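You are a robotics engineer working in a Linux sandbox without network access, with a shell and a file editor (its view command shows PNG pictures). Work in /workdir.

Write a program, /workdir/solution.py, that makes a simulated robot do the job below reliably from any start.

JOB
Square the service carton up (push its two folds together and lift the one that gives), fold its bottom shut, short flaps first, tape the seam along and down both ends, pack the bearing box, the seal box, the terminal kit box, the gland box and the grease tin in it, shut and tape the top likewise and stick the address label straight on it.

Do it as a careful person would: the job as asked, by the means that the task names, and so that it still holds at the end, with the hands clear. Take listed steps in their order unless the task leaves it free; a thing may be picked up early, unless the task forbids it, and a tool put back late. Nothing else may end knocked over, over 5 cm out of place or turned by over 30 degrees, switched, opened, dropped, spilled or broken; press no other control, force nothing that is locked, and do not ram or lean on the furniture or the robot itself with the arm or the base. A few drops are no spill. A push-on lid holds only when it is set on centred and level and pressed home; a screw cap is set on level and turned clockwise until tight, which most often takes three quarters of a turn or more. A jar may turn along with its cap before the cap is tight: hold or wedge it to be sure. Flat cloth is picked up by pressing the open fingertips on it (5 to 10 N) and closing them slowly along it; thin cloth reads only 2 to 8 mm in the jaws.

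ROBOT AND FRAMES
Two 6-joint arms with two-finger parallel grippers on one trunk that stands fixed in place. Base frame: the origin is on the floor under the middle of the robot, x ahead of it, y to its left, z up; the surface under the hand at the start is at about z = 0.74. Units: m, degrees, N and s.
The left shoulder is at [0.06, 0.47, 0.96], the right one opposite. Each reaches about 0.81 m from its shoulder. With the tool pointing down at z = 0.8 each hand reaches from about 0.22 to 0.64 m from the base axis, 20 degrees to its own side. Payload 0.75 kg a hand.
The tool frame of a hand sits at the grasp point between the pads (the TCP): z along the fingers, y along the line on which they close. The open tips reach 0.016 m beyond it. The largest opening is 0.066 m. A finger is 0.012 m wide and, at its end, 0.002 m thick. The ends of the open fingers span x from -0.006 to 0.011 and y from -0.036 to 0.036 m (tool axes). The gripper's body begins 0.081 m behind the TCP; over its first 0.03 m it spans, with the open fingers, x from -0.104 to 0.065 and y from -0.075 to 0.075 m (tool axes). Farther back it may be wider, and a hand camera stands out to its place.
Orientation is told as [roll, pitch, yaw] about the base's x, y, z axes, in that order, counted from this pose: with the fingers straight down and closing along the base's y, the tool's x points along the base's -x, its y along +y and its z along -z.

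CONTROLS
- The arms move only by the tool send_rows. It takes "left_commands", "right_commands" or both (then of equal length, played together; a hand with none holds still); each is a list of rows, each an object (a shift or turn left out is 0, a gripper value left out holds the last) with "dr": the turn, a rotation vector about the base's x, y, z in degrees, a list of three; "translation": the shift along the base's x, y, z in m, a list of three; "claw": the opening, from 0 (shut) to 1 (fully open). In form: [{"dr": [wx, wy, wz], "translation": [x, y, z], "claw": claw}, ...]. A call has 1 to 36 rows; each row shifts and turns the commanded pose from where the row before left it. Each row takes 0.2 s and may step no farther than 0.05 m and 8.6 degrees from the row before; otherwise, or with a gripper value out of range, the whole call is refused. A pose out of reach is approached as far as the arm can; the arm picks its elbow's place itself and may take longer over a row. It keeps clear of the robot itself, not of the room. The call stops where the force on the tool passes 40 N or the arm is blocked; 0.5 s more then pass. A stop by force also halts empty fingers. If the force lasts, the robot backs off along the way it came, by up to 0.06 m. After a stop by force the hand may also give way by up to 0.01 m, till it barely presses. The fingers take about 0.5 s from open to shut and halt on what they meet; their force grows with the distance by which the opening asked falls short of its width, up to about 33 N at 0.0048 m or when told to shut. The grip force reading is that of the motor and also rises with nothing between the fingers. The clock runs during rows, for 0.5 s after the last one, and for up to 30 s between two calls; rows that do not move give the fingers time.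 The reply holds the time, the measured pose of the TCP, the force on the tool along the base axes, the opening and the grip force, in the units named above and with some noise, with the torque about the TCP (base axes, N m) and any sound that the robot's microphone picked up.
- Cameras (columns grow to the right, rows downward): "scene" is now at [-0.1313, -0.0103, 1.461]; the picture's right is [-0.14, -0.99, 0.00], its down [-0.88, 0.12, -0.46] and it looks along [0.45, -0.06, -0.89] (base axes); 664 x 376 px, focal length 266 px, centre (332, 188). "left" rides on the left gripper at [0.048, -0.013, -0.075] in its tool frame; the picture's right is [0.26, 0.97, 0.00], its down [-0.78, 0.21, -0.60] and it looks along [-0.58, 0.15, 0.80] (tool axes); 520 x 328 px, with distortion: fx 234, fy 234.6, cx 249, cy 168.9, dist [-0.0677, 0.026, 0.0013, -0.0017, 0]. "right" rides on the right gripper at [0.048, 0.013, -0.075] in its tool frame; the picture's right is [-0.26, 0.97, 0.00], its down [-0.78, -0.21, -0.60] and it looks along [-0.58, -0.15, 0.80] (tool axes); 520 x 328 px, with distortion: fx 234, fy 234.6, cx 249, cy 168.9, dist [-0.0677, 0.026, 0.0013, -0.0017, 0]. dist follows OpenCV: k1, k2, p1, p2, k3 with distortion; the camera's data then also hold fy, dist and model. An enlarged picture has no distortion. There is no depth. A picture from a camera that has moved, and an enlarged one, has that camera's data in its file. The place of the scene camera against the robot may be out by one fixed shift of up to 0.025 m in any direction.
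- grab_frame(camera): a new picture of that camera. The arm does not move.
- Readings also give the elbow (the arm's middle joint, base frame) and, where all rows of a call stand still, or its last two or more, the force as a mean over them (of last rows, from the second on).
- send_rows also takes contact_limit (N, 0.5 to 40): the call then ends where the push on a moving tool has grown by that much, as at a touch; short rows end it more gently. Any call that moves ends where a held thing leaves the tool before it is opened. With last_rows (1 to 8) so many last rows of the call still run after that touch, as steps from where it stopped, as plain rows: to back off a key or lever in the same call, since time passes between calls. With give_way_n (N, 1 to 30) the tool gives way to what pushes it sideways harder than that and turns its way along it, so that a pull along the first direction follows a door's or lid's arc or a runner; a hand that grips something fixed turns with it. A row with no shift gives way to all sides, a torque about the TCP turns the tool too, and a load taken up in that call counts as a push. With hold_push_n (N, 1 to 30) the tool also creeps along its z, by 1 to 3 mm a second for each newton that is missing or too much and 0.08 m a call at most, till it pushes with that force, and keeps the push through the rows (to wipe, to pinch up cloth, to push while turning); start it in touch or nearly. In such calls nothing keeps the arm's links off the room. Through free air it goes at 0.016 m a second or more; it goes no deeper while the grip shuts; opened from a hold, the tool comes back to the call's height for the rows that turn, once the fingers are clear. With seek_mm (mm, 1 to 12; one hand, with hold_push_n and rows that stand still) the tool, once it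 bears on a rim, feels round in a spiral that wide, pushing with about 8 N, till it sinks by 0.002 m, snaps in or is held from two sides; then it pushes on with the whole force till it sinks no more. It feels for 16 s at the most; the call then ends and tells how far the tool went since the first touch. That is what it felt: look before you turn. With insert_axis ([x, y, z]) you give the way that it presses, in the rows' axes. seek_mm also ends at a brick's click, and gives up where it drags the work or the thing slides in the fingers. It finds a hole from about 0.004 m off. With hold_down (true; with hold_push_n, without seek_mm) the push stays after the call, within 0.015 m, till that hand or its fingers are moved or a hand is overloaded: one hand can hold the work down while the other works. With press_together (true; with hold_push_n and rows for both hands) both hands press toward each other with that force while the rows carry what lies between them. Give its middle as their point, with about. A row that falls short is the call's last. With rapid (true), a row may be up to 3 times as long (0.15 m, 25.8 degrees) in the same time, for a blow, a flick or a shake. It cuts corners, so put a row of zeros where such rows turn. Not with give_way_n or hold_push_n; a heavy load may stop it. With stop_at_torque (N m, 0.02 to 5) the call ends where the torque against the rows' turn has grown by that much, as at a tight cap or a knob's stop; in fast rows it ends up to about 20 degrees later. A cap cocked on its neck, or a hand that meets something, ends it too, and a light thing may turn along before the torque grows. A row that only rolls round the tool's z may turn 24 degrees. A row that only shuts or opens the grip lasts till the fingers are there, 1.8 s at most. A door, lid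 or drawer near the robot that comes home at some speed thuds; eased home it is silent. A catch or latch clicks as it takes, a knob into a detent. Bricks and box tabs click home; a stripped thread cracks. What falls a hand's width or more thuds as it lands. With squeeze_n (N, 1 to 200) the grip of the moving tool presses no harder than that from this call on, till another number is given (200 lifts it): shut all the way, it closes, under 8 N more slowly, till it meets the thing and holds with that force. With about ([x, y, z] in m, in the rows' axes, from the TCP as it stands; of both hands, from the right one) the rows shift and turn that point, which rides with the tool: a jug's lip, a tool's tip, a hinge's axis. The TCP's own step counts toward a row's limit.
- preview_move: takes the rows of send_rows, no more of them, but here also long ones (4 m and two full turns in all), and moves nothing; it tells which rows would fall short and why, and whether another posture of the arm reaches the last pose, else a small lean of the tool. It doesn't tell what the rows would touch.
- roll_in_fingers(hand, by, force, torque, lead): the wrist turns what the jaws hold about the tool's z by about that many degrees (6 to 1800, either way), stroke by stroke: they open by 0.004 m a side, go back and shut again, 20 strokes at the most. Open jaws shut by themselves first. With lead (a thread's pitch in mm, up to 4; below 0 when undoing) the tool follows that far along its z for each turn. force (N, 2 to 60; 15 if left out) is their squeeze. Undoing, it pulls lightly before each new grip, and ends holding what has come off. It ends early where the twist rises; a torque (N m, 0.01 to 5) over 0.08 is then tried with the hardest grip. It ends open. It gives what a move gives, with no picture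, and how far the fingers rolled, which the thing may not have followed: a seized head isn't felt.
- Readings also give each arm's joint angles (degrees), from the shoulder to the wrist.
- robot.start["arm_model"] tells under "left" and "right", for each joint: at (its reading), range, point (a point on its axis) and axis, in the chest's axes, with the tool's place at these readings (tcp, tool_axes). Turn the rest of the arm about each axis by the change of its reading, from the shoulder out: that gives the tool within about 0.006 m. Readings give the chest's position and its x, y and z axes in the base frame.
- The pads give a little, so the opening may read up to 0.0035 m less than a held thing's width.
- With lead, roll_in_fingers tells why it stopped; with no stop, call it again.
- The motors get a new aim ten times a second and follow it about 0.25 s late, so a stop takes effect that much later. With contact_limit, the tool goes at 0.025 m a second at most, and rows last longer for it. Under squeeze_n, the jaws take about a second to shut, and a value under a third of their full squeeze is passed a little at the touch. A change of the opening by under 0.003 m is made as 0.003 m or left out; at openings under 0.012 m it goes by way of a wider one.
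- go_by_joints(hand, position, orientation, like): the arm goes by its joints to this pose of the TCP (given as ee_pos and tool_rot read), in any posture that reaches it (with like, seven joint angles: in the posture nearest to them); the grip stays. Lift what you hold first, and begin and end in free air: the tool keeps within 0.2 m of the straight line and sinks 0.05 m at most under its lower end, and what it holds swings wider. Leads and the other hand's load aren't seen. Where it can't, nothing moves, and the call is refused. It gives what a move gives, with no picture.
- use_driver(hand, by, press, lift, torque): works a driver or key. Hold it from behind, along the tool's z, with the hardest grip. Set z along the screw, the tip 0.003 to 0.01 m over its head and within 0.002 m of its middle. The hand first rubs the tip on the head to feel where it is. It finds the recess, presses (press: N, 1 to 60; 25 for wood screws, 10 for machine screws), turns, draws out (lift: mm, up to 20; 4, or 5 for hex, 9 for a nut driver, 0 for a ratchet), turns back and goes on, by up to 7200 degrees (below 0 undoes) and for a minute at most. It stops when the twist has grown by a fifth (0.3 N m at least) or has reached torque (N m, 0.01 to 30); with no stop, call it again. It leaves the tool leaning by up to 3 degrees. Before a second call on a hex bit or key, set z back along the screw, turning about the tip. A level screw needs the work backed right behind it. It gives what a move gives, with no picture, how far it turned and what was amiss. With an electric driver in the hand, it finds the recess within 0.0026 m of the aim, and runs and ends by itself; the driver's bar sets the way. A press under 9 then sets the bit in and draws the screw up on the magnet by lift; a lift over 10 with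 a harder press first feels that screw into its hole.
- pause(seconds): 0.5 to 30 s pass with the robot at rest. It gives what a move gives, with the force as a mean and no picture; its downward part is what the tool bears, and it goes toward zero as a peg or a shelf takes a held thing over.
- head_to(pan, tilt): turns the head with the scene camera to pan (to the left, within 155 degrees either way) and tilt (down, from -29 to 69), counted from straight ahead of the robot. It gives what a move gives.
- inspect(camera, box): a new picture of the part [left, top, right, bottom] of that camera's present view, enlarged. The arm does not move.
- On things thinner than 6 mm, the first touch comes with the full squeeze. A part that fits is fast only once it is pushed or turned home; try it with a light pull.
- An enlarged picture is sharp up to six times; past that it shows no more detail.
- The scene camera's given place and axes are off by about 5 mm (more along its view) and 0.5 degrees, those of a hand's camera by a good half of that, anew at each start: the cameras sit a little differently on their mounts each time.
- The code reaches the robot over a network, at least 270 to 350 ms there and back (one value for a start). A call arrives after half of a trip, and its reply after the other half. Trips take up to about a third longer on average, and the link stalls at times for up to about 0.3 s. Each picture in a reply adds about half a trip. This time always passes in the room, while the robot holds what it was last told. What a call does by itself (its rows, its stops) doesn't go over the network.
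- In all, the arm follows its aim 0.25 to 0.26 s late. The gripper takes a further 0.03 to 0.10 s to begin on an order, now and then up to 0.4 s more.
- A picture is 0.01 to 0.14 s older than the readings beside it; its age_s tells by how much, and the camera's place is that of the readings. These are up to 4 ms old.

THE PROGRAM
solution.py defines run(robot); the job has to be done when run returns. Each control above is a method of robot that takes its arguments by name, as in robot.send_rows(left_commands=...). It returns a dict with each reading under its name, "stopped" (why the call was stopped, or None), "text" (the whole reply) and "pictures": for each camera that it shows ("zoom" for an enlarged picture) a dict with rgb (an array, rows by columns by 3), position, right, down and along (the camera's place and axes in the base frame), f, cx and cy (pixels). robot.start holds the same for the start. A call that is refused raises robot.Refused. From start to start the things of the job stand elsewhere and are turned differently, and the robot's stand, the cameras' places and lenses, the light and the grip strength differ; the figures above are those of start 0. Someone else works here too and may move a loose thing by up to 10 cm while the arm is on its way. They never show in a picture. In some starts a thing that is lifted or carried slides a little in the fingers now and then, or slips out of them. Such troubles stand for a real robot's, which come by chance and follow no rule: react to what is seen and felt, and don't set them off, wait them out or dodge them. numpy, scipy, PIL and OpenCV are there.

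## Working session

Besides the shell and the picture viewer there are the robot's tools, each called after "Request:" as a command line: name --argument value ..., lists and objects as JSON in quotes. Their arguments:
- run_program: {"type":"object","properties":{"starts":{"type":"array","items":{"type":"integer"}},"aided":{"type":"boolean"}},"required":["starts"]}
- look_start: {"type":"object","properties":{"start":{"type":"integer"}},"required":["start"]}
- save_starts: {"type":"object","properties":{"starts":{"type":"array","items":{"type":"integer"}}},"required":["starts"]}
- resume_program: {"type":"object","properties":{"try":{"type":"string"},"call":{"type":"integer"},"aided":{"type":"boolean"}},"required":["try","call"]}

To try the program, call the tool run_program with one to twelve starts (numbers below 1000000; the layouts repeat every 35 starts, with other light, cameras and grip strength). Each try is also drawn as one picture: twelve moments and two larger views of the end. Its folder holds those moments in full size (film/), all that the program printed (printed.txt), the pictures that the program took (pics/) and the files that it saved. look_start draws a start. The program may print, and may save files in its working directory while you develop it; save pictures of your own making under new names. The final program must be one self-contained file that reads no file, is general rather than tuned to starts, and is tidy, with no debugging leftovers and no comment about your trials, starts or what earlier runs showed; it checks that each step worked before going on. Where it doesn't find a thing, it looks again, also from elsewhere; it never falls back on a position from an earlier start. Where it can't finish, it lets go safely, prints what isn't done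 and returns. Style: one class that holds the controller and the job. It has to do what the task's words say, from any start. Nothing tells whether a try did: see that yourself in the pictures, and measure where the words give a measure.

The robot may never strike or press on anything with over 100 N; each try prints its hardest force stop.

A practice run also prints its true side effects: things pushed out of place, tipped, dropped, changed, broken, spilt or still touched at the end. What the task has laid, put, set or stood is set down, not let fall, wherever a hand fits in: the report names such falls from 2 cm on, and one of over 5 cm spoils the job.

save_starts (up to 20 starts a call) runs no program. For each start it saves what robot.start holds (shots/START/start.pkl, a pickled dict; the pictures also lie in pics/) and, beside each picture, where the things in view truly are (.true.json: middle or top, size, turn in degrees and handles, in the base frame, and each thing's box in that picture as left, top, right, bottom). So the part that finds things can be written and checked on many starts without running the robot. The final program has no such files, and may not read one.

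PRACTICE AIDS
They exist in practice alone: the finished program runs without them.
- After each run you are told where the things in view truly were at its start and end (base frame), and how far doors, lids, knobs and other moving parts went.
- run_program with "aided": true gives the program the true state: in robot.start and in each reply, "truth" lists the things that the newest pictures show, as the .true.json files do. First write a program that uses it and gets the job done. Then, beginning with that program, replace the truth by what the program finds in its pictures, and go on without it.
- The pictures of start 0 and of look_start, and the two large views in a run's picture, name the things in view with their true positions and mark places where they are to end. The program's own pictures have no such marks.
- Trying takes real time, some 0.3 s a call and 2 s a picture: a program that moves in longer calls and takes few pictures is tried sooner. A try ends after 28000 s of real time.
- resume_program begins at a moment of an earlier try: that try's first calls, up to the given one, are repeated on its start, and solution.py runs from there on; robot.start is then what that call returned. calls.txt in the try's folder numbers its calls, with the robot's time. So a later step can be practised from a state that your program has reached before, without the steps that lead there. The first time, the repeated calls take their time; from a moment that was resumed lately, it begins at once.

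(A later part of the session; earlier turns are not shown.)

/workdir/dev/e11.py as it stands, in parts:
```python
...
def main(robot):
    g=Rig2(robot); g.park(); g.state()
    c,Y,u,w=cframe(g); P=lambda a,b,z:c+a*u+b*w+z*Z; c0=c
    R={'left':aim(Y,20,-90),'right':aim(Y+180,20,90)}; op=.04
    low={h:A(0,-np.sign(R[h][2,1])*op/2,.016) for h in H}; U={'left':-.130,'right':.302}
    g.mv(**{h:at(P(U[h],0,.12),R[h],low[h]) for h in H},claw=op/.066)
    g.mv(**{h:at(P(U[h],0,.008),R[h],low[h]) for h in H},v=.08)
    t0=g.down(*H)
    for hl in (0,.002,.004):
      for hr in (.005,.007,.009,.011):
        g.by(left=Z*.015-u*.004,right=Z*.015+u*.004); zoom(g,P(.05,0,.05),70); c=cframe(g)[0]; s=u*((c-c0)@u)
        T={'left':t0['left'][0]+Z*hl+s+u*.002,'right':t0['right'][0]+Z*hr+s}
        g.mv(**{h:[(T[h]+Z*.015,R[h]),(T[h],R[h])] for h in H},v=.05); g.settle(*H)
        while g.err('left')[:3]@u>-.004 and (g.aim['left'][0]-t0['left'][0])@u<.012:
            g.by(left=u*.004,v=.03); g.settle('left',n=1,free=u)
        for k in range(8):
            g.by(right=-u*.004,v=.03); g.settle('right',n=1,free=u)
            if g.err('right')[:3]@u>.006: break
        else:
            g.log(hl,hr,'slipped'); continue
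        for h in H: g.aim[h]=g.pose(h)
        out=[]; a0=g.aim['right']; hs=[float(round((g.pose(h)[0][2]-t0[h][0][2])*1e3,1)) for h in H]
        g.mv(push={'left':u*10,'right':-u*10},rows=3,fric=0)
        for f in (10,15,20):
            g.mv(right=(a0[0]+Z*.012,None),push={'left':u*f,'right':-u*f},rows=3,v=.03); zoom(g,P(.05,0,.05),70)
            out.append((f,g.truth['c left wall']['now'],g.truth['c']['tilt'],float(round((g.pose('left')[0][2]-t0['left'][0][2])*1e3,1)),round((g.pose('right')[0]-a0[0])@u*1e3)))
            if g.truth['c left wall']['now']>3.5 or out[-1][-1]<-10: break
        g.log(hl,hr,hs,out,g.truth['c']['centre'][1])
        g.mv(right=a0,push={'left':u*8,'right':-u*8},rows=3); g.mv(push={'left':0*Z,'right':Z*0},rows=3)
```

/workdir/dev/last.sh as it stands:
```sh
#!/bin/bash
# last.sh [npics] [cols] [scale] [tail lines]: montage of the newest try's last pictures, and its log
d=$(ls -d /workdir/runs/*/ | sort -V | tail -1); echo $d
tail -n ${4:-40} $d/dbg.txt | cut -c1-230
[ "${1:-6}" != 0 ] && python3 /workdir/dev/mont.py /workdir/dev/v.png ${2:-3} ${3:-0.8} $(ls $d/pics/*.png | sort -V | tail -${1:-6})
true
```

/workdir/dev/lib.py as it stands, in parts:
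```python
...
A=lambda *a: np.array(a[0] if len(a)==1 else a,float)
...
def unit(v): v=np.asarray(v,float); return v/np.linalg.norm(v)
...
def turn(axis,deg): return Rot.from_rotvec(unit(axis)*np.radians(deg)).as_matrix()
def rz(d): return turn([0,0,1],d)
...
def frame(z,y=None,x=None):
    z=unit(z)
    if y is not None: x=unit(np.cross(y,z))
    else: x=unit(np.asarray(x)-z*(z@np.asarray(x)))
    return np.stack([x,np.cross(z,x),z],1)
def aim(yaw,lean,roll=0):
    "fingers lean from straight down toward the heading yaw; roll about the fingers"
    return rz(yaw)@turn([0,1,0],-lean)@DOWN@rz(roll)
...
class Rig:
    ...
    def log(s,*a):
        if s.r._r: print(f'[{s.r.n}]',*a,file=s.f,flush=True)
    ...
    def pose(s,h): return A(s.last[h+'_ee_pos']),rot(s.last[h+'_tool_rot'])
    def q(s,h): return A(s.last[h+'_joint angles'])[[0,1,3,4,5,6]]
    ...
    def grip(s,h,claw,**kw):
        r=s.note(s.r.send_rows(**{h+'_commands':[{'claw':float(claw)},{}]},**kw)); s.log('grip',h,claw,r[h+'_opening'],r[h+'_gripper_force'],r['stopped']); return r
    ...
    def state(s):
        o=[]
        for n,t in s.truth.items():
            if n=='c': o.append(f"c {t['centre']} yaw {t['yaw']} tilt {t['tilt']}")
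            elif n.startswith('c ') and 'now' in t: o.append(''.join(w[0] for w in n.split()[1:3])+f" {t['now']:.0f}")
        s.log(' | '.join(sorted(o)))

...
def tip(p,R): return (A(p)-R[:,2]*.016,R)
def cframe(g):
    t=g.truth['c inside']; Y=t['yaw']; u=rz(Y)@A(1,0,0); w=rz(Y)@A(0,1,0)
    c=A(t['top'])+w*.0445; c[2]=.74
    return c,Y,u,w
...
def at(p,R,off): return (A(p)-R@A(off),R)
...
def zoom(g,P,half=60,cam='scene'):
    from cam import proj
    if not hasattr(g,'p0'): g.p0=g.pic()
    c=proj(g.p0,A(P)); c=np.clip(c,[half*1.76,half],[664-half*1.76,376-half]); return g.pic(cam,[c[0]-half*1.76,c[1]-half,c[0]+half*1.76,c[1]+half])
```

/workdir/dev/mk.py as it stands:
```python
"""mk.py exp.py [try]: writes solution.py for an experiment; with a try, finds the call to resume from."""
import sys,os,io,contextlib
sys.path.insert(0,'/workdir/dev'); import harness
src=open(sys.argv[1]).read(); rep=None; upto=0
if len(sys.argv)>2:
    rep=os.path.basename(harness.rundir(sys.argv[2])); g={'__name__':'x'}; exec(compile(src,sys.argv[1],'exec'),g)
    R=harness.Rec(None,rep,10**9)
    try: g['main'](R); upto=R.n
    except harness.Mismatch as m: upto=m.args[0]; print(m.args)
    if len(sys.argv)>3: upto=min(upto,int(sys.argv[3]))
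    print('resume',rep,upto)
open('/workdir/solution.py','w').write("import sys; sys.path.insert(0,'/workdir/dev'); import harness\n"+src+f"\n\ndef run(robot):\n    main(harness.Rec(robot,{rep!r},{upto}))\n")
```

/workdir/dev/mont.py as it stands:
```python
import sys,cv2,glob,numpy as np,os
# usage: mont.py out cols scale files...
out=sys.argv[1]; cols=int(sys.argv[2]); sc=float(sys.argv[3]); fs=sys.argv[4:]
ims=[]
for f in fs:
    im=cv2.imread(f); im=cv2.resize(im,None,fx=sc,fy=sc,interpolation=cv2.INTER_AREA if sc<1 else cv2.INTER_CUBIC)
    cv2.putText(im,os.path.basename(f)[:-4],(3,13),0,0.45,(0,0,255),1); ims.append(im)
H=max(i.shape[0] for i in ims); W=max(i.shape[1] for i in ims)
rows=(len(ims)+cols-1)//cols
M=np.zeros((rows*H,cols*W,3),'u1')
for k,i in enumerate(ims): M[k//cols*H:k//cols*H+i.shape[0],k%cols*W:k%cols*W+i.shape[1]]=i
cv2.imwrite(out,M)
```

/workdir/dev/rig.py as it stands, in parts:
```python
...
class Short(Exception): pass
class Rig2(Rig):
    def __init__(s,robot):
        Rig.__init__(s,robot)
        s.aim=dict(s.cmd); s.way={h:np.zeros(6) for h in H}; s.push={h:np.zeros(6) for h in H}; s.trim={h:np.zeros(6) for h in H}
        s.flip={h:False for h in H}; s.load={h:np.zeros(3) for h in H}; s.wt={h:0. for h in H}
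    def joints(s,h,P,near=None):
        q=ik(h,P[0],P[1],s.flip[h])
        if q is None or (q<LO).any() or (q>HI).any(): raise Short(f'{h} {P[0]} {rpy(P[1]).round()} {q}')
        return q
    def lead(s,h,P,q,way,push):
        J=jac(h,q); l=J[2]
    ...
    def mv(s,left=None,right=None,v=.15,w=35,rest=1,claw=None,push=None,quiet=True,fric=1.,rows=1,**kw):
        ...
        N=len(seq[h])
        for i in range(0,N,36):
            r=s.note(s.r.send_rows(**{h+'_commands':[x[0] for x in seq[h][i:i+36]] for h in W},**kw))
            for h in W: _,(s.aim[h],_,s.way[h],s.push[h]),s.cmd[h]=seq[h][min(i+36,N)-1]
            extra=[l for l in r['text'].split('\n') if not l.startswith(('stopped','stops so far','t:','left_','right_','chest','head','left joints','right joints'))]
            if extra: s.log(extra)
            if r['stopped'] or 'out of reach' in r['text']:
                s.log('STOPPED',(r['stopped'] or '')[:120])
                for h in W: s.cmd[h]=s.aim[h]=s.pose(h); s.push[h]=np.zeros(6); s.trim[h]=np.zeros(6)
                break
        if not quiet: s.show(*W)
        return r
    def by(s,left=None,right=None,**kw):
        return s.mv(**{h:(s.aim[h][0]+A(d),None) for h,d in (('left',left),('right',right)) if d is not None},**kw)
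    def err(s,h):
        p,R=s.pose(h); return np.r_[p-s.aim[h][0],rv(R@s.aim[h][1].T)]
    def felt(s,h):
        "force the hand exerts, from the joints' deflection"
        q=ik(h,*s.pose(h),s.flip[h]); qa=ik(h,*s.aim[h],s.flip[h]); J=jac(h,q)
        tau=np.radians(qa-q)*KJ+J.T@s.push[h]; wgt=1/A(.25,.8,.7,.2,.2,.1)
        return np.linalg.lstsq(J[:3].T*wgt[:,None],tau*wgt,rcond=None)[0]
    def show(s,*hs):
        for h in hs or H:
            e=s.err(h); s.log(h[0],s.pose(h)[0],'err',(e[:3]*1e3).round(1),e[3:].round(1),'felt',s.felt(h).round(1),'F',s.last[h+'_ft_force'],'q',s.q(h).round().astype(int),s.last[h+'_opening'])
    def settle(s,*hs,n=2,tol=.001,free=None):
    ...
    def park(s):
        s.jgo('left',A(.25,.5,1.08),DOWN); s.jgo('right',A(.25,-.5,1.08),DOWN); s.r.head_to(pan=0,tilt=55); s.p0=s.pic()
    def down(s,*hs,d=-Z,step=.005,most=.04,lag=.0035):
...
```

```bash
cd /workdir
python3 - <<'E'
import re
s=open('dev/rig.py').read()
s=s.replace("s.trim[h]=np.zeros(6)\n                break","s.trim[h]=np.zeros(6)\n                if s.strict: raise Short('stopped')\n                break")
s=s.replace("class Rig2(Rig):\n","class Rig2(Rig):\n    strict=True\n")
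s=s.replace("s.log(h[0],s.pose(h)[0],'err',(e[:3]*1e3).round(1),e[3:].round(1),'felt',s.felt(h).round(1),'F',s.last[h+'_ft_force'],'q',s.q(h).round().astype(int),s.last[h+'_opening'])","s.log(h[0],(s.pose(h)[0]*1e3).round().astype(int),'e',(e[:3]*1e3).round().astype(int),'f',s.felt(h).round().astype(int),'op',round(s.last[h+'_opening']*1e3,1))")
open('dev/rig.py','w').write(s)
s=open('dev/mk.py').read()
s=s.replace("\\n    main(harness.Rec(robot,{rep!r},{upto}))\\n","\\n    try: main(harness.Rec(robot,{rep!r},{upto}))\\n    except Short as e: print('ABORT',e)\\n")
s=s.replace("    if len(sys.argv)>3","    except g['Short'] as e: upto=R.n; print('Short',e)\n    if len(sys.argv)>3")
open('dev/mk.py','w').write(s)
E
cat > dev/e10.py <<'E'
from rig import *
def square(g,over=125):
    c,Y,u,w=cframe(g); P=lambda a,b,z:c+a*u+b*w+z*Z
    RL=aim(Y,30,0); RR=aim(Y+180,20,90); op=.04
    low=A(0,-np.sign(RR[2,1])*op/2,.016); T=tip
    g.mv(left=T(P(-.133,0,.12),RL),right=at(P(.304,0,.12),RR,low),claw={'left':.3,'right':op/.066})
    g.mv(left=T(P(-.133,0,.010),RL),right=at(P(.304,0,.008),RR,low),v=.08)
    t0=g.down(*H); g.mv(push={'left':-Z*5})
    fold=lambda t:.17*(u*np.cos(np.radians(t))+Z*np.sin(np.radians(t)))
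    def look(): g.show(); zoom(g,P(.05,0,.05),70); g.state()
    def step(t,f,shift=0,lean=30,lift=0,ld=8,dz=0,down=0,left=True):
        d=-unit(u*.24+fold(t)); kw={}
        if left: kw=dict(left=T(l0+u*shift+Z*lift,aim(Y,lean,0)))
        g.mv(right=(p0+fold(t)-fold(2)+u*shift-Z*dz,None),push={'left':(u*f*(-d@u)-Z*ld)*left,'right':d*f-Z*down},rows=4,v=.05,**kw)
    for hover in (.009,.0105,.0075):
        g.mv(right=(t0['right'][0]+Z*hover,RR)); g.settle('right')
        for k in range(12):
            g.by(right=-u*.004,v=.03); g.settle('right',n=1,free=u)
            if g.err('right')[:3]@u>.006: break
        g.log('hover',g.pose('right')[0][2]-t0['right'][0][2])
        for h in H: g.aim[h]=g.pose(h)
        p0=g.aim['right'][0]; l0=g.aim['left'][0]+RL[:,2]*.016
        g.mv(push={'left':u*16-Z*8,'right':-u*16},rows=4,fric=0)
        span=lambda:np.linalg.norm(g.pose('right')[0]-g.pose('left')[0]); s0=span()
        step(6,18); step(13,15); g.log('span',span()-s0); step(20,11); g.log('span',span()-s0); look()
        if g.truth['c left wall']['now']>10: break
        step(2,8); g.mv(push={'left':-Z*5,'right':Z*0}); g.mv(right=(t0['right'][0]+Z*.02,RR))
    else: return
    step(30,7); step(42,5); step(55,4,lean=32); look()
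    step(60,4,lean=34,lift=.005,ld=0); step(68,3,.035,40,.007,0); step(77,3,.07,47,.009,0); step(86,3,.10,52,.010,0); look()
    step(88,2,.10,52,.010,0,dz=.012,down=6); look()
    g.mv(left=[T(l0+u*.07+Z*.03,aim(Y,50,0)),T(l0-u*.06+Z*.1,aim(Y,50,0))],push={'left':Z*0}); look()
    for t,dn in ((97,6),(106,5),(115,3),(over,2)): step(t,1.5,.1,dz=.012,down=dn,left=False); look()
    for t in (115,105,95): step(t,0,.1,dz=.010,left=False)
    look(); g.by(right=u*.02+Z*.01); g.by(right=u*.03+Z*.04); look()
def main(robot):
    g=Rig2(robot); g.park(); g.state(); square(g)
E
python3 dev/mk.py dev/e10.py
```

```text
(no output)
```

Request:
run_program --starts '[21]' --aided true

```text
start 21: the program ran to its end; ended at 90 s after 61 calls; force stops 0; side effects: sp carton right is still touched; picture: runs/030_start21/film.png
truly, at the start (base frame, m): service carton middle [0.44, 0.035, 0.742], turned -90.0 degrees; bearing box middle [0.418, 0.226, 0.757], turned -71.0 degrees; service carton inside top [0.395, 0.035, 0.828], turned -90.0 degrees; seal box middle [0.474, 0.336, 0.752], turned 170.0 degrees; terminal kit box middle [0.316, 0.41, 0.758], turned 76.0 degrees; gland box middle [0.322, 0.205, 0.756], turned 61.0 degrees; grease tin middle [0.32, -0.32, 0.758], turned -90.0 degrees; address label middle [0.59, 0.28, 0.815], turned -90.0 degrees; service carton front bottom flap middle [0.346, 0.035, 0.742], turned to 0.0 degrees (shut 90.0, open 0.0); service carton left bottom flap middle [0.35, 0.07, 0.749], turned to 0.0 degrees (shut 90.0, open 0.0); service carton back bottom flap middle [0.346, -0.135, 0.752], turned to 0.0 degrees (shut 90.0, open 0.0); service carton left wall middle [0.44, 0.07, 0.749], turned to 2.0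 degrees (shut 90.0, open 0.0); service carton back wall middle [0.44, -0.135, 0.752], turned to 178.0 degrees (shut 90.0, open 0.0); label feeder middle [0.616, 0.28, 0.777], turned -90.0 degrees; service carton left top flap middle [0.53, 0.07, 0.749], turned to 0.0 degrees (shut 90.0, open 0.0); service carton front top flap middle [0.534, 0.035, 0.742], turned to 0.0 degrees (shut 90.0, open 0.0)
truly, at the end (base frame, m): service carton middle [0.446, -0.182, 0.774], turned -91.0 degrees; bearing box middle [0.415, 0.231, 0.757], turned -72.0 degrees; seal box middle [0.474, 0.336, 0.752], turned 170.0 degrees; terminal kit box middle [0.316, 0.41, 0.758], turned 76.0 degrees; gland box middle [0.322, 0.207, 0.756], turned 63.0 degrees; grease tin middle [0.32, -0.32, 0.758], turned -90.0 degrees; address label middle [0.59, 0.28, 0.815], turned -90.0 degrees; service carton right wall middle [0.442, -0.252, 0.879], turned to 108.1 degrees (shut 90.0, open 0.0); service carton back wall middle [0.444, -0.088, 0.92], turned to 71.9 degrees (shut 90.0, open 0.0); service carton right bottom flap middle [0.352, -0.251, 0.876], turned to -0.0 degrees (shut 90.0, open 0.0); service carton right top flap middle [0.532, -0.254, 0.881], turned to -0.0 degrees (shut 90.0, open 0.0); service carton back bottom flap middle [0.35, -0.086, 0.917], turned to 0.0 degrees (shut 90.0, open 0.0); service carton back top flap middle [0.538, -0.09, 0.922], turned to 0.0 degrees (shut 90.0, open 0.0); label feeder middle [0.616, 0.28, 0.777], turned -90.0 degrees; service carton front bottom flap middle [0.353, -0.18, 0.772], turned to 1.2 degrees (shut 90.0, open 0.0); service carton front top flap middle [0.54, -0.184, 0.776], turned to 0.0 degrees (shut 90.0, open 0.0)
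truly, parts that move: service carton front bottom flap turns from 90 (shut) to 0 (open) degrees: 0 at the start, 0 to 1.3 on the way, 1.2 at the end; service carton left bottom flap turns from 90 (shut) to 0 (open) degrees: 0 at the start, 0 to 0 on the way, 0 at the end; service carton back bottom flap turns from 90 (shut) to 0 (open) degrees: 0 at the start, 0 to 0 on the way, 0 at the end; service carton left wall turns from 90 (shut) to 0 (open) degrees: 2 at the start, 2 to 135 on the way, 115.8 at the end; service carton back wall turns from 90 (shut) to 0 (open) degrees: 178 at the start, 45 to 178 on the way, 71.9 at the end; service carton left top flap turns from 90 (shut) to 0 (open) degrees: 0 at the start, 0 to 0 on the way, 0 at the end; service carton front top flap turns from 90 (shut) to 0 (open) degrees: 0 at the start, 0 to 0 on the way, 0 at the end; service carton back top flap turns from 90 (shut) to 0 (open) degrees: 0 at the start, 0 to 0 on the way, 0 at the end
```

```bash
cd /workdir; dev/last.sh 9 3 0.6 50
```

```text
/workdir/runs/030_start21/
[4] bb 0 | bw 178 | c [0.44, 0.035, 0.742] yaw -90.0 tilt 0 | fb 0 | ft 0 | lb 0 | lt 0 | lw 2
[8] touch left [0.4412 0.1733 0.7581] [ 1.7 -2.7  4.2] 1
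[8] touch right [ 0.4377 -0.2553  0.7641] [-1.8  0.4  4.2] 1
[28] hover 0.008900000000000019
[31] span -0.0007700257125587973
[32] span -0.002645204357026032
[32] l [437 177 758] e [1 0 0] f [  0 -11  -9] op 19.8
[32] r [ 441 -218  822] e [-1 -1 -3] f [ 0 11  0] op 41.4
[33] bb 0 | bt 0 | bw 161 | c [0.442, 0.049, 0.742] yaw -90.0 tilt 0 | fb 0 | ft 0 | lb 0 | lt 0 | lw 19 | rb -0
[36] l [437 179 758] e [1 2 0] f [  1  -5 -10] op 19.8
[36] r [ 441 -159  906] e [ 0 -4 -1] f [-1  4 -1] op 40.6
[37] bb 0 | bt 0 | bw 126 | c [0.443, 0.047, 0.742] yaw -90.0 tilt 0 | fb 0 | ft 0 | lb 0 | lt 0 | lw 54 | rb -0 | rw 54
[41] l [441  85 764] e [5 4 0] f [ 0 -5 -1] op 19.8
[41] r [ 438 -167  938] e [-3  3  1] f [ 0  1 -1] op 40.2
[42] bb 0 | bt 0 | bw 92 | c [0.443, -0.054, 0.742] yaw -92.0 tilt 0 | fb 0 | ft 0 | lb 0 | lt 0 | lw 88 | rb -0 | rw 88
[43] l [442  86 763] e [5 4 0] f [ 1 -5 -2] op 19.8
[43] r [ 438 -158  938] e [-3  5 13] f [  2   2 -14] op 39.0
[44] bb 0 | bt 0 | bw 88 | c [0.443, -0.054, 0.742] yaw -92.0 tilt 0 | fb 0 | ft 0 | lb 0 | lt 0 | lw 92 | rb -0 | rw 92
[45] l [438 241 851] e [ 1  0 -3] f [-1  1  2] op 19.8
[45] r [ 439 -157  938] e [-3  6 13] f [  2   1 -14] op 38.9
[46] bb 0 | bt 0 | bw 88 | c [0.443, -0.054, 0.742] yaw -92.0 tilt 0 | fb 0 | ft 0 | lb 0 | lt 0 | lw 92 | rb -0 | rw 92
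[47] l [437 241 851] e [ 1  0 -3] f [-1  1  1] op 19.8
[47] r [ 440 -129  935] e [-2  8 11] f [  2   0 -12] op 38.7
[48] bb 0 | bt 0 | bw 78 | c [0.443, -0.054, 0.742] yaw -92.0 tilt 0 | fb 0 | ft 0 | lb 0 | lt 0 | lw 102 | rb -0 | rt -0 | rw 102
[49] l [437 241 851] e [ 1  0 -3] f [-1  0  1] op 19.8
[49] r [ 440 -102  927] e [-1  8  8] f [ 0 -1 -9] op 38.6
[50] bb 0 | bt 0 | bw 68 | c [0.443, -0.055, 0.742] yaw -92.0 tilt 0 | fb 0 | ft 0 | lb 0 | lt 0 | lw 112 | rb -0 | rt -0 | rw 112
[51] l [437 241 852] e [ 1  0 -3] f [-1  0  1] op 19.8
[51] r [434 -82 902] e [-7  3 -7] f [ 1 -1 -1] op 39.8
[52] bb 0 | bt 0 | bw 52 | c [0.437, -0.079, 0.743] yaw -91.0 tilt 1 | fb 0 | ft 0 | lb 0 | lt 0 | lw 128 | rb -0 | rt -0 | rw 128
[53] l [437 241 852] e [ 0  0 -2] f [0 0 1] op 19.8
[53] r [437 -58 890] e [-5  2 -5] f [ 1  1 -1] op 40.2
[54] bb 0 | bt 0 | bw 45 | c [0.44, -0.069, 0.743] yaw -91.0 tilt 2 | fb 0 | ft 0 | lb 0 | lt 0 | lw 135 | rb -0 | rt -0 | rw 135
[57] l [436 241 853] e [ 0  0 -2] f [0 0 0] op 19.8
[57] r [ 437 -141  925] e [-4  1 -1] f [1 0 0] op 40.0
[58] bb 0 | bt 0 | bw 64 | c [0.442, -0.11, 0.745] yaw -91.0 tilt 2 | fb 0 | ft 0 | lb 0 | lt 0 | lw 116 | rb -0 | rt -0 | rw 116
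[60] l [436 241 853] e [ 0  0 -1] f [0 0 0] op 19.8
[60] r [ 440 -192  973] e [-1  0 -4] f [ 0 -1  2] op 40.0
[61] bb 0 | bt 0 | bw 72 | c [0.446, -0.18, 0.773] yaw -91.0 tilt 15 | fb 1 | ft 0 | lb 0 | lt 0 | lw 116 | rb -0 | rt -0 | rw 108
```

View /workdir/dev/v.png

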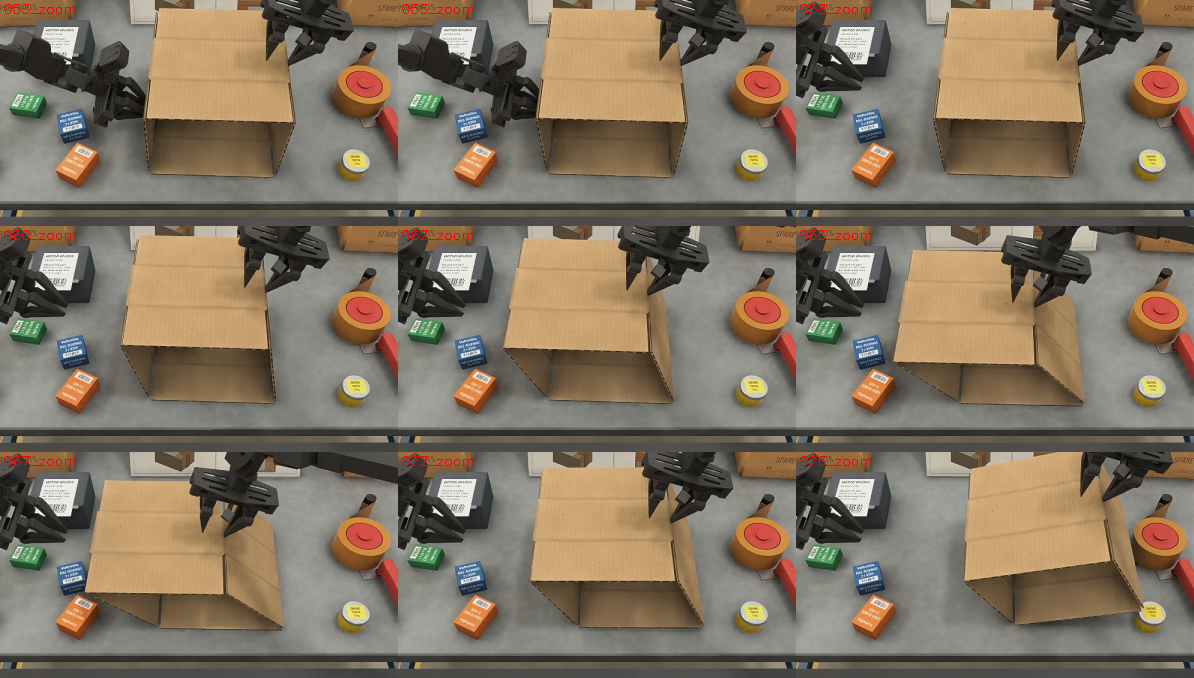

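```bash
cd /workdir
python3 - <<'E'
s=open('dev/e10.py').read()
i=s.index("    step(88,2,.10")
s=s[:i]+'''    step(88,2,.10,52,.010,0,dz=.002,down=7)
    g.mv(left=[T(l0+u*.07+Z*.03,aim(Y,50,0)),T(l0-u*.06+Z*.1,aim(Y,50,0))],push={'left':Z*0})
    for t,dn in ((97,7),(106,5),(115,3),(over,2)): step(t,1.5,.1,dz=.002,down=dn,left=False)
    look(); g.grip('right',1); look()
    for t in (115,105,95): step(t,0,.1,dz=0,left=False)
    look(); g.by(right=[u*.02+Z*.03][0]); g.by(right=u*.03+Z*.04); look()
def main(robot):
    g=Rig2(robot); g.park(); g.state(); square(g)
'''
open('dev/e10.py','w').write(s)
E
python3 dev/mk.py dev/e10.py 030
```

```text
(42, 'send_rows', 'send_rows')
resume 030_start21 42
```

Request:
resume_program --try "030_start21" --call 42 --aided true

```text
start 21: the program ran to its end; ended at 91 s after 16 calls; force stops 0; side effects: none; picture: runs/031_start21/film.png
truly, at the start (base frame, m): service carton middle [0.44, 0.035, 0.742], turned -90.0 degrees; bearing box middle [0.418, 0.226, 0.757], turned -71.0 degrees; service carton inside top [0.395, 0.035, 0.828], turned -90.0 degrees; seal box middle [0.474, 0.336, 0.752], turned 170.0 degrees; terminal kit box middle [0.316, 0.41, 0.758], turned 76.0 degrees; gland box middle [0.322, 0.205, 0.756], turned 61.0 degrees; grease tin middle [0.32, -0.32, 0.758], turned -90.0 degrees; address label middle [0.59, 0.28, 0.815], turned -90.0 degrees; service carton front bottom flap middle [0.346, 0.035, 0.742], turned to 0.0 degrees (shut 90.0, open 0.0); service carton left bottom flap middle [0.35, 0.07, 0.749], turned to 0.0 degrees (shut 90.0, open 0.0); service carton back bottom flap middle [0.346, -0.135, 0.752], turned to 0.0 degrees (shut 90.0, open 0.0);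 service carton left wall middle [0.44, 0.07, 0.749], turned to 2.0 degrees (shut 90.0, open 0.0); service carton back wall middle [0.44, -0.135, 0.752], turned to 178.0 degrees (shut 90.0, open 0.0); label feeder middle [0.616, 0.28, 0.777], turned -90.0 degrees; service carton left top flap middle [0.53, 0.07, 0.749], turned to 0.0 degrees (shut 90.0, open 0.0); service carton front top flap middle [0.534, 0.035, 0.742], turned to 0.0 degrees (shut 90.0, open 0.0)
truly, at the end (base frame, m): service carton middle [0.442, -0.072, 0.742], turned -91.0 degrees; bearing box middle [0.415, 0.231, 0.757], turned -72.0 degrees; seal box middle [0.474, 0.336, 0.752], turned 170.0 degrees; terminal kit box middle [0.316, 0.41, 0.758], turned 76.0 degrees; gland box middle [0.322, 0.207, 0.756], turned 63.0 degrees; grease tin middle [0.32, -0.32, 0.758], turned -90.0 degrees; address label middle [0.59, 0.28, 0.815], turned -90.0 degrees; service carton back wall middle [0.442, -0.098, 0.913], turned to 98.9 degrees (shut 90.0, open 0.0); service carton back bottom flap middle [0.348, -0.097, 0.913], turned to 0.0 degrees (shut 90.0, open 0.0); service carton back top flap middle [0.536, -0.099, 0.913], turned to 0.0 degrees (shut 90.0, open 0.0); service carton right wall middle [0.441, -0.207, 0.827], turned to 81.1 degrees (shut 90.0, open 0.0); service carton right bottom flap middle [0.351, -0.206, 0.827], turned to -0.0 degrees (shut 90.0, open 0.0); service carton right top flap middle [0.531, -0.208, 0.827], turned to -0.0 degrees (shut 90.0, open 0.0); label feeder middle [0.616, 0.28, 0.777], turned -90.0 degrees; service carton left wall middle [0.444, 0.037, 0.828], turned to 81.1 degrees (shut 90.0, open 0.0); service carton left bottom flap middle [0.354, 0.037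, 0.828], turned to 0.0 degrees (shut 90.0, open 0.0)
truly, parts that move: service carton front bottom flap turns from 90 (shut) to 0 (open) degrees: 0 at the start, 0 to 0.1 on the way, 0.1 at the end; service carton left bottom flap turns from 90 (shut) to 0 (open) degrees: 0 at the start, 0 to 0 on the way, 0 at the end; service carton back bottom flap turns from 90 (shut) to 0 (open) degrees: 0 at the start, 0 to 0 on the way, 0 at the end; service carton left wall turns from 90 (shut) to 0 (open) degrees: 2 at the start, 2 to 131.8 on the way, 81.1 at the end; service carton back wall turns from 90 (shut) to 0 (open) degrees: 178 at the start, 48.2 to 178 on the way, 98.9 at the end; service carton left top flap turns from 90 (shut) to 0 (open) degrees: 0 at the start, 0 to 0 on the way, 0 at the end; service carton front top flap turns from 90 (shut) to 0 (open) degrees: 0 at the start, 0 to 0 on the way, 0 at the end; service carton back top flap turns from 90 (shut) to 0 (open) degrees: 0 at the start, 0 to 0 on the way, 0 at the end
```

```bash
cd /workdir; dev/last.sh 0 3 0.6 14
```

```text
/workdir/runs/031_start21/
[42] bb 0 | bt 0 | bw 92 | c [0.443, -0.054, 0.742] yaw -92.0 tilt 0 | fb 0 | ft 0 | lb 0 | lt 0 | lw 88 | rb -0 | rw 88
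[48] l [437 242 852] e [ 1  1 -3] f [-1  0  1] op 19.8
[48] r [435 -54 900] e [-7  5 -4] f [ 1  0 -1] op 39.8
[49] bb 0 | bt 0 | bw 50 | c [0.443, -0.055, 0.742] yaw -92.0 tilt 0 | fb 0 | ft 0 | lb 0 | lt 0 | lw 130 | rb -0 | rt -0 | rw 130
[50] grip right 1 0.0658 0.0 None
[50] l [437 242 852] e [ 1  1 -2] f [0 0 0] op 19.8
[50] r [434 -53 901] e [-8  7 -4] f [ 1 -1 -1] op 65.8
[51] bb 0 | bt 0 | bw 48 | c [0.442, -0.07, 0.742] yaw -91.0 tilt 0 | fb 0 | ft 0 | lb 0 | lt 0 | lw 132 | rb -0 | rt -0 | rw 132
[54] l [437 242 852] e [ 1  1 -2] f [0 0 0] op 19.8
[54] r [ 437 -138  940] e [-5  4  3] f [ 3  0 -2] op 65.8
[55] bb 0 | bt 0 | bw 80 | c [0.442, -0.072, 0.742] yaw -91.0 tilt 0 | fb 0 | ft 0 | lb 0 | lt 0 | lw 100 | rb -0 | rt -0 | rw 100
[57] l [437 242 853] e [ 0  1 -2] f [0 0 0] op 19.8
[57] r [ 440 -192 1004] e [-1  1 -2] f [1 0 1] op 65.9
[58] bb 0 | bt 0 | bw 99 | c [0.442, -0.072, 0.742] yaw -91.0 tilt 0 | fb 0 | ft 0 | lb 0 | lt 0 | lw 81 | rb -0 | rt -0 | rw 81
```

```bash
cd /workdir; python3 - <<'E'
s=open('dev/e10.py').read()
s=s.replace("    look(); g.grip('right',1); look()\n","    step(133,1.5,.1,dz=.002,down=2,left=False); look(); step(141,1.5,.1,dz=.002,down=2,left=False); look(); g.r.pause(seconds=10); g.grip('right',1); look()\n").replace("for t in (115,105,95)","for t in (130,120,110,100)").replace("g.by(right=u*.03+Z*.04); look()","g.by(right=u*.03+Z*.04); look(); g.r.pause(seconds=20); look()")
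s=s.replace("def look(): g.show();","def look(): g.show('right');")
open('dev/e10.py','w').write(s)
E
python3 dev/mk.py dev/e10.py 031
```

```text
(48, 'send_rows', 'inspect')
resume 031_start21 48
```

Request:
resume_program --try "031_start21" --call 48 --aided true

```text
start 21: the program ran to its end; ended at 129 s after 17 calls; force stops 0; side effects: sp carton right is still touched; picture: runs/032_start21/film.png
truly, at the start (base frame, m): service carton middle [0.44, 0.035, 0.742], turned -90.0 degrees; bearing box middle [0.418, 0.226, 0.757], turned -71.0 degrees; service carton inside top [0.395, 0.035, 0.828], turned -90.0 degrees; seal box middle [0.474, 0.336, 0.752], turned 170.0 degrees; terminal kit box middle [0.316, 0.41, 0.758], turned 76.0 degrees; gland box middle [0.322, 0.205, 0.756], turned 61.0 degrees; grease tin middle [0.32, -0.32, 0.758], turned -90.0 degrees; address label middle [0.59, 0.28, 0.815], turned -90.0 degrees; service carton front bottom flap middle [0.346, 0.035, 0.742], turned to 0.0 degrees (shut 90.0, open 0.0); service carton left bottom flap middle [0.35, 0.07, 0.749], turned to 0.0 degrees (shut 90.0, open 0.0); service carton back bottom flap middle [0.346, -0.135, 0.752], turned to 0.0 degrees (shut 90.0, open 0.0); service carton left wall middle [0.44, 0.07, 0.749], turned to 2.0 degrees (shut 90.0, open 0.0); service carton back wall middle [0.44, -0.135, 0.752], turned to 178.0 degrees (shut 90.0, open 0.0); label feeder middle [0.616, 0.28, 0.777], turned -90.0 degrees; service carton left top flap middle [0.53, 0.07, 0.749], turned to 0.0 degrees (shut 90.0, open 0.0); service carton front top flap middle [0.534, 0.035, 0.742], turned to 0.0 degrees (shut 90.0, open 0.0)
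truly, at the end (base frame, m): service carton middle [0.446, -0.209, 0.796], turned -89.0 degrees; bearing box middle [0.415, 0.231, 0.757], turned -72.0 degrees; seal box middle [0.474, 0.336, 0.752], turned 170.0 degrees; terminal kit box middle [0.316, 0.41, 0.758], turned 76.0 degrees; gland box middle [0.322, 0.207, 0.756], turned 63.0 degrees; grease tin middle [0.32, -0.32, 0.758], turned -90.0 degrees; address label middle [0.59, 0.28, 0.815], turned -90.0 degrees; service carton back wall middle [0.443, -0.093, 0.926], turned to 75.2 degrees (shut 90.0, open 0.0); service carton right wall middle [0.446, -0.259, 0.917], turned to 104.8 degrees (shut 90.0, open 0.0); service carton back bottom flap middle [0.349, -0.096, 0.926], turned to 0.0 degrees (shut 90.0, open 0.0); service carton right bottom flap middle [0.356, -0.261, 0.916], turned to 0.0 degrees (shut 90.0, open 0.0); service carton back top flap middle [0.536, -0.091, 0.926], turned to 0.0 degrees (shut 90.0, open 0.0); service carton right top flap middle [0.536, -0.257, 0.917], turned to 0.0 degrees (shut 90.0, open 0.0); label feeder middle [0.616, 0.28, 0.777], turned -90.0 degrees; service carton front bottom flap middle [0.352, -0.21, 0.796], turned to 0.6 degrees (shut 90.0, open 0.0); service carton front top flap middle [0.539, -0.206, 0.797], turned to 0.0 degrees (shut 90.0, open 0.0)
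truly, parts that move: service carton front bottom flap turns from 90 (shut) to 0 (open) degrees: 0 at the start, 0 to 0.6 on the way, 0.6 at the end; service carton left bottom flap turns from 90 (shut) to 0 (open) degrees: 0 at the start, 0 to 0 on the way, 0 at the end; service carton back bottom flap turns from 90 (shut) to 0 (open) degrees: 0 at the start, 0 to 0 on the way, 0 at the end; service carton left wall turns from 90 (shut) to 0 (open) degrees: 2 at the start, 2 to 135 on the way, 118 at the end; service carton back wall turns from 90 (shut) to 0 (open) degrees: 178 at the start, 45 to 178 on the way, 75.2 at the end; service carton left top flap turns from 90 (shut) to 0 (open) degrees: 0 at the start, 0 to 0 on the way, 0 at the end; service carton front top flap turns from 90 (shut) to 0 (open) degrees: 0 at the start, 0 to 0.1 on the way, 0 at the end; service carton right wall turns from 90 (shut) to 0 (open) degrees: 88.4 at the start, 88.4 to 135 on the way, 104.8 at the end
```

```bash
cd /workdir; dev/last.sh 0 3 0.6 14
```

```text
/workdir/runs/032_start21/
[42] bb 0 | bt 0 | bw 92 | c [0.443, -0.054, 0.742] yaw -92.0 tilt 0 | fb 0 | ft 0 | lb 0 | lt 0 | lw 88 | rb -0 | rw 88
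[49] r [439 -41 890] e [-2  0  0] f [ 1  2 -4] op 40.2
[50] bb 0 | bt 0 | bw 45 | c [0.444, -0.053, 0.742] yaw -92.0 tilt 0 | fb 0 | ft 0 | lb 0 | lt 0 | lw 135 | rb -0 | rt -0 | rw 135
[51] r [446 -26 890] e [ 5 -1 17] f [  2   5 -11] op 40.2
[52] bb 0 | bt 0 | bw 45 | c [0.451, -0.038, 0.742] yaw -91.0 tilt 0 | fb 0 | ft 0 | lb 0 | lt 0 | lw 135 | rb -0 | rt -0 | rw 135
[54] grip right 1 0.0646 0.0 None
[54] r [444 -17 894] e [ 3  9 22] f [  0   0 -10] op 64.6
[55] bb 0 | bt 0 | bw 45 | c [0.45, -0.038, 0.742] yaw -91.0 tilt 0 | fb 0 | ft 0 | lb 0 | lt 0 | lw 135 | rb -0 | rt -0 | rw 135
[59] r [ 437 -125  932] e [-4  3 -2] f [ 0 -2  2] op 65.8
[60] bb 0 | bt 0 | bw 62 | c [0.443, -0.118, 0.75] yaw -89.0 tilt 4 | fb 1 | ft 0 | lb 0 | lt 0 | lw 118 | rb -0 | rt -0 | rw 118
[62] r [ 437 -177 1002] e [-4  1 -3] f [1 0 2] op 65.8
[63] bb 0 | bt 0 | bw 76 | c [0.443, -0.198, 0.79] yaw -89.0 tilt 24 | fb 1 | ft 0 | lb 0 | lt 0 | lw 118 | rb -0 | rt -0 | rw 104
[64] r [ 437 -177 1002] e [-4  1 -3] f [1 0 2] op 65.8
[65] bb 0 | bt 0 | bw 75 | c [0.446, -0.209, 0.796] yaw -89.0 tilt 27 | fb 1 | ft 0 | lb 0 | lt 0 | lw 118 | rb 0 | rt 0 | rw 105
```

```bash
cd /workdir; python3 - <<'E'
import cv2,glob,numpy as np
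fs=sorted(glob.glob('runs/032_start21/pics/*zoom.png'))[-6:]
ims=[cv2.resize(cv2.imread(f)[0:260,250:600],None,fx=1.15,fy=1.15,interpolation=cv2.INTER_CUBIC) for f in fs]
cv2.imwrite('dev/v.png',np.vstack([np.hstack(ims[:3]),np.hstack(ims[3:])]))
E
```

```text
(no output)
```

View /workdir/dev/v.png

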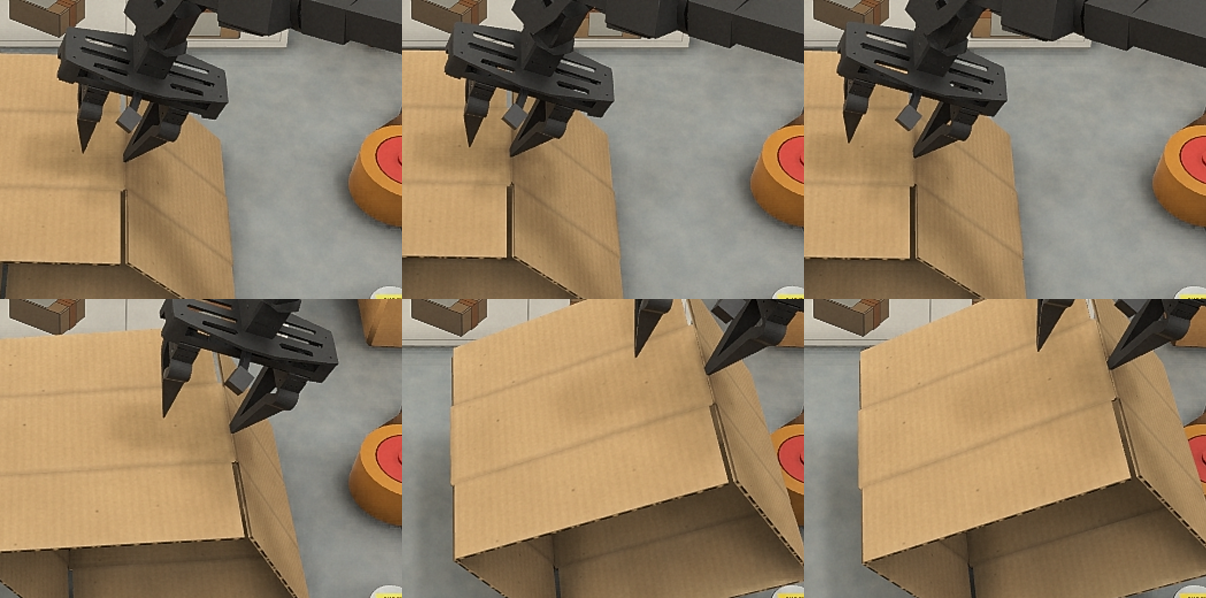

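```bash
cd /workdir
python3 - <<'E'
s=open('dev/e10.py').read()
i=s.index("    g.mv(left=[T(l0+u*.07")
s=s[:i]+'''    ld=lambda o:A(0,-low[1]/op*o,.016)
    q=g.aim['right'][0]+RR@ld(op); R2=aim(Y+180,6,90)
    g.mv(right=at(q+u*.004,R2,ld(.066)),claw={'right':1},push={'right':-u*2-Z*8},rows=3); look()
    g.mv(left=[T(l0+u*.07+Z*.03,aim(Y,50,0)),T(l0-u*.06+Z*.1,aim(Y,50,0))],push={'left':Z*0})
    p0=g.aim['right'][0]-fold(90)
    for t,f,dn in ((100,1.5,7),(110,1,5),(120,0,4),(130,0,4),(137,0,5)): g.mv(right=(p0+fold(t),None),push={'right':-u*f-Z*dn},rows=3,v=.05)
    look()
    g.mv(right=[(p0+fold(t),None) for t in (127,117,107,97)],push={'right':Z*0},v=.06); g.by(right=u*.02+Z*.03); g.by(right=u*.06+Z*.04); look()
def main(robot):
    g=Rig2(robot); g.park(); g.state(); square(g)
'''
open('dev/e10.py','w').write(s)
E
cat > dev/e12.py <<'E'
from rig import *
from e10 import square
def look(g,P,half=70): g.show(); zoom(g,P,half); g.state()
def standup(g,xt=.41):
    t=g.truth['c']; Y=t['yaw']; u=rz(Y)@A(1,0,0); w=rz(Y)@A(0,1,0); th=np.radians(g.truth['c right wall']['now'])
    c=A(t['centre'])+Z*.087+u*.085*np.cos(th); pin=c+Z*.02+u*.02*np.cos(th)-w*.005
    n=unit(Z-w); sg={'left':1,'right':-1}; tl=np.radians(25)
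    R={h:frame(sg[h]*u*np.cos(tl)-n*np.sin(tl),x=-n) for h in H}
    g.mv(**{h:[tip(pin-sg[h]*u*.19+Z*.08,R[h]),tip(pin-sg[h]*u*.142,R[h])] for h in H},claw=1); g.settle(*H)
    for k in range(10):
        g.by(left=u*.003,right=-u*.003,v=.03); lag=(g.err('right')[:3]-g.err('left')[:3])@u
        if lag>.007: break
    look(g,c)
    for h in H: g.aim[h]=(g.aim[h][0]-sg[h]*u*lag/2,R[h])
    g.mv(push={h:sg[h]*u*6 for h in H},rows=2,fric=0); a=dict(g.aim); dx=xt-c[0]
    def pose(h,f,up):
        M=turn(-u,f); r=np.radians(f); return (c+Z*(.089*np.cos(r)+.137*np.sin(r)-.089+up)+w*dx*min(1,f/35)+M@(a[h][0]-c),M@a[h][1])
    for h in H: g.wt[h]=.6
    g.mv(**{h:pose(h,0,.03) for h in H},v=.08); look(g,c)
    g.mv(**{h:[pose(h,f,.03) for f in (15,30,45)] for h in H},w=30); look(g,c)
    g.mv(**{h:[pose(h,f,u_) for f,u_ in ((60,.03),(75,.03),(90,.02))] for h in H},w=30); look(g,c)
    for h in H: g.wt[h]=0
    g.mv(**{h:pose(h,90,-.003) for h in H},v=.04); look(g,c)
    g.mv(push={h:0*Z for h in H},rows=3); g.by(left=-u*.03,right=u*.03,v=.06); look(g,c)
def main(robot):
    g=Rig2(robot); g.park(); g.state(); square(g); standup(g)
E
python3 dev/mk.py dev/e12.py 031
```

```text
(43, 'send_rows', 'send_rows')
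resume 031_start21 43
```

Request:
resume_program --try "031_start21" --call 43 --aided true

```text
start 21: the program ran to its end; ended at 89 s after 13 calls; force stops 0; side effects: none; picture: runs/033_start21/film.png
truly, at the start (base frame, m): service carton middle [0.44, 0.035, 0.742], turned -90.0 degrees; bearing box middle [0.418, 0.226, 0.757], turned -71.0 degrees; service carton inside top [0.395, 0.035, 0.828], turned -90.0 degrees; seal box middle [0.474, 0.336, 0.752], turned 170.0 degrees; terminal kit box middle [0.316, 0.41, 0.758], turned 76.0 degrees; gland box middle [0.322, 0.205, 0.756], turned 61.0 degrees; grease tin middle [0.32, -0.32, 0.758], turned -90.0 degrees; address label middle [0.59, 0.28, 0.815], turned -90.0 degrees; service carton front bottom flap middle [0.346, 0.035, 0.742], turned to 0.0 degrees (shut 90.0, open 0.0); service carton left bottom flap middle [0.35, 0.07, 0.749], turned to 0.0 degrees (shut 90.0, open 0.0); service carton back bottom flap middle [0.346, -0.135, 0.752], turned to 0.0 degrees (shut 90.0, open 0.0); service carton left wall middle [0.44, 0.07, 0.749], turned to 2.0 degrees (shut 90.0, open 0.0); service carton back wall middle [0.44, -0.135, 0.752], turned to 178.0 degrees (shut 90.0, open 0.0); label feeder middle [0.616, 0.28, 0.777], turned -90.0 degrees; service carton left top flap middle [0.53, 0.07, 0.749], turned to 0.0 degrees (shut 90.0, open 0.0); service carton front top flap middle [0.534, 0.035, 0.742], turned to 0.0 degrees (shut 90.0, open 0.0)
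truly, at the end (base frame, m): service carton middle [0.434, -0.091, 0.742], turned -88.0 degrees; bearing box middle [0.415, 0.231, 0.757], turned -72.0 degrees; seal box middle [0.474, 0.336, 0.752], turned 170.0 degrees; terminal kit box middle [0.316, 0.41, 0.758], turned 76.0 degrees; gland box middle [0.322, 0.207, 0.756], turned 63.0 degrees; grease tin middle [0.32, -0.32, 0.758], turned -90.0 degrees; address label middle [0.59, 0.28, 0.815], turned -90.0 degrees; service carton back wall middle [0.435, -0.115, 0.914], turned to 98.4 degrees (shut 90.0, open 0.0); service carton back top flap middle [0.529, -0.112, 0.914], turned to 0.0 degrees (shut 90.0, open 0.0); service carton back bottom flap middle [0.341, -0.118, 0.914], turned to 0.0 degrees (shut 90.0, open 0.0); service carton right wall middle [0.439, -0.225, 0.828], turned to 81.6 degrees (shut 90.0, open 0.0); service carton right top flap middle [0.529, -0.222, 0.827], turned to -0.0 degrees (shut 90.0, open 0.0); label feeder middle [0.616, 0.28, 0.777], turned -90.0 degrees; service carton right bottom flap middle [0.349, -0.228, 0.827], turned to -0.0 degrees (shut 90.0, open 0.0); service carton left wall middle [0.431, 0.019, 0.828], turned to 81.6 degrees (shut 90.0, open 0.0); service carton left top flap middle [0.521, 0.022, 0.828], turned to 0.0 degrees (shut 90.0, open 0.0)
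truly, parts that move: service carton front bottom flap turns from 90 (shut) to 0 (open) degrees: 0 at the start, 0 to 0.1 on the way, 0.1 at the end; service carton left bottom flap turns from 90 (shut) to 0 (open) degrees: 0 at the start, 0 to 0 on the way, 0 at the end; service carton back bottom flap turns from 90 (shut) to 0 (open) degrees: 0 at the start, 0 to 0 on the way, 0 at the end; service carton left wall turns from 90 (shut) to 0 (open) degrees: 2 at the start, 2 to 135 on the way, 81.6 at the end; service carton back wall turns from 90 (shut) to 0 (open) degrees: 178 at the start, 45 to 178 on the way, 98.4 at the end; service carton left top flap turns from 90 (shut) to 0 (open) degrees: 0 at the start, 0 to 0 on the way, 0 at the end; service carton front top flap turns from 90 (shut) to 0 (open) degrees: 0 at the start, 0 to 0.1 on the way, 0.1 at the end; service carton right wall turns from 90 (shut) to 0 (open) degrees: 88.4 at the start, 79 to 135 on the way, 81.6 at the end
ABORT left [0.4216 0.1279 0.9171] [  56.  -45. -136.] [  28.8327   18.8209  120.9083  112.3653   42.7243 -178.7128]
```

```bash
cd /workdir; dev/last.sh 9 3 0.6 28
```

```text
/workdir/runs/033_start21/
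[4] bb 0 | bw 178 | c [0.44, 0.035, 0.742] yaw -90.0 tilt 0 | fb 0 | ft 0 | lb 0 | lt 0 | lw 2
[8] touch left [0.4412 0.1733 0.7581] [ 1.7 -2.7  4.2] 1
[8] touch right [ 0.4377 -0.2553  0.7641] [-1.8  0.4  4.2] 1
[28] hover 0.008900000000000019
[31] span -0.0007700257125587973
[32] span -0.002645204357026032
[32] r [ 441 -218  822] e [-1 -1 -3] f [ 0 11  0] op 41.4
[33] bb 0 | bt 0 | bw 161 | c [0.442, 0.049, 0.742] yaw -90.0 tilt 0 | fb 0 | ft 0 | lb 0 | lt 0 | lw 19 | rb -0
[36] r [ 441 -159  906] e [ 0 -4 -1] f [-1  4 -1] op 40.6
[37] bb 0 | bt 0 | bw 126 | c [0.443, 0.047, 0.742] yaw -90.0 tilt 0 | fb 0 | ft 0 | lb 0 | lt 0 | lw 54 | rb -0 | rw 54
[41] r [ 438 -167  938] e [-3  3  1] f [ 0  1 -1] op 40.2
[42] bb 0 | bt 0 | bw 92 | c [0.443, -0.054, 0.742] yaw -92.0 tilt 0 | fb 0 | ft 0 | lb 0 | lt 0 | lw 88 | rb -0 | rw 88
[44] r [ 436 -177  930] e [ -6   0 -10] f [ 1  1 -2] op 65.9
[45] bb 0 | bt 0 | bw 101 | c [0.443, -0.055, 0.742] yaw -92.0 tilt 0 | fb 0 | ft 0 | lb 0 | lt 0 | lw 79 | rb -0 | rt -0 | rw 79
[51] r [438 -55 885] e [-3 -2  0] f [ 1  1 -5] op 65.9
[52] bb 0 | bt 0 | bw 45 | c [0.437, -0.084, 0.742] yaw -89.0 tilt 0 | fb 0 | ft 0 | lb 0 | lt 0 | lw 135 | rb -0 | rt -0 | rw 135
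[55] r [ 440 -235 1008] e [-2  2  1] f [ 2  0 -1] op 65.9
[56] bb 0 | bt 0 | bw 98 | c [0.434, -0.091, 0.742] yaw -88.0 tilt 0 | fb 0 | ft 0 | lb 0 | lt 0 | lw 82 | rb -0 | rt -0 | rw 82
```

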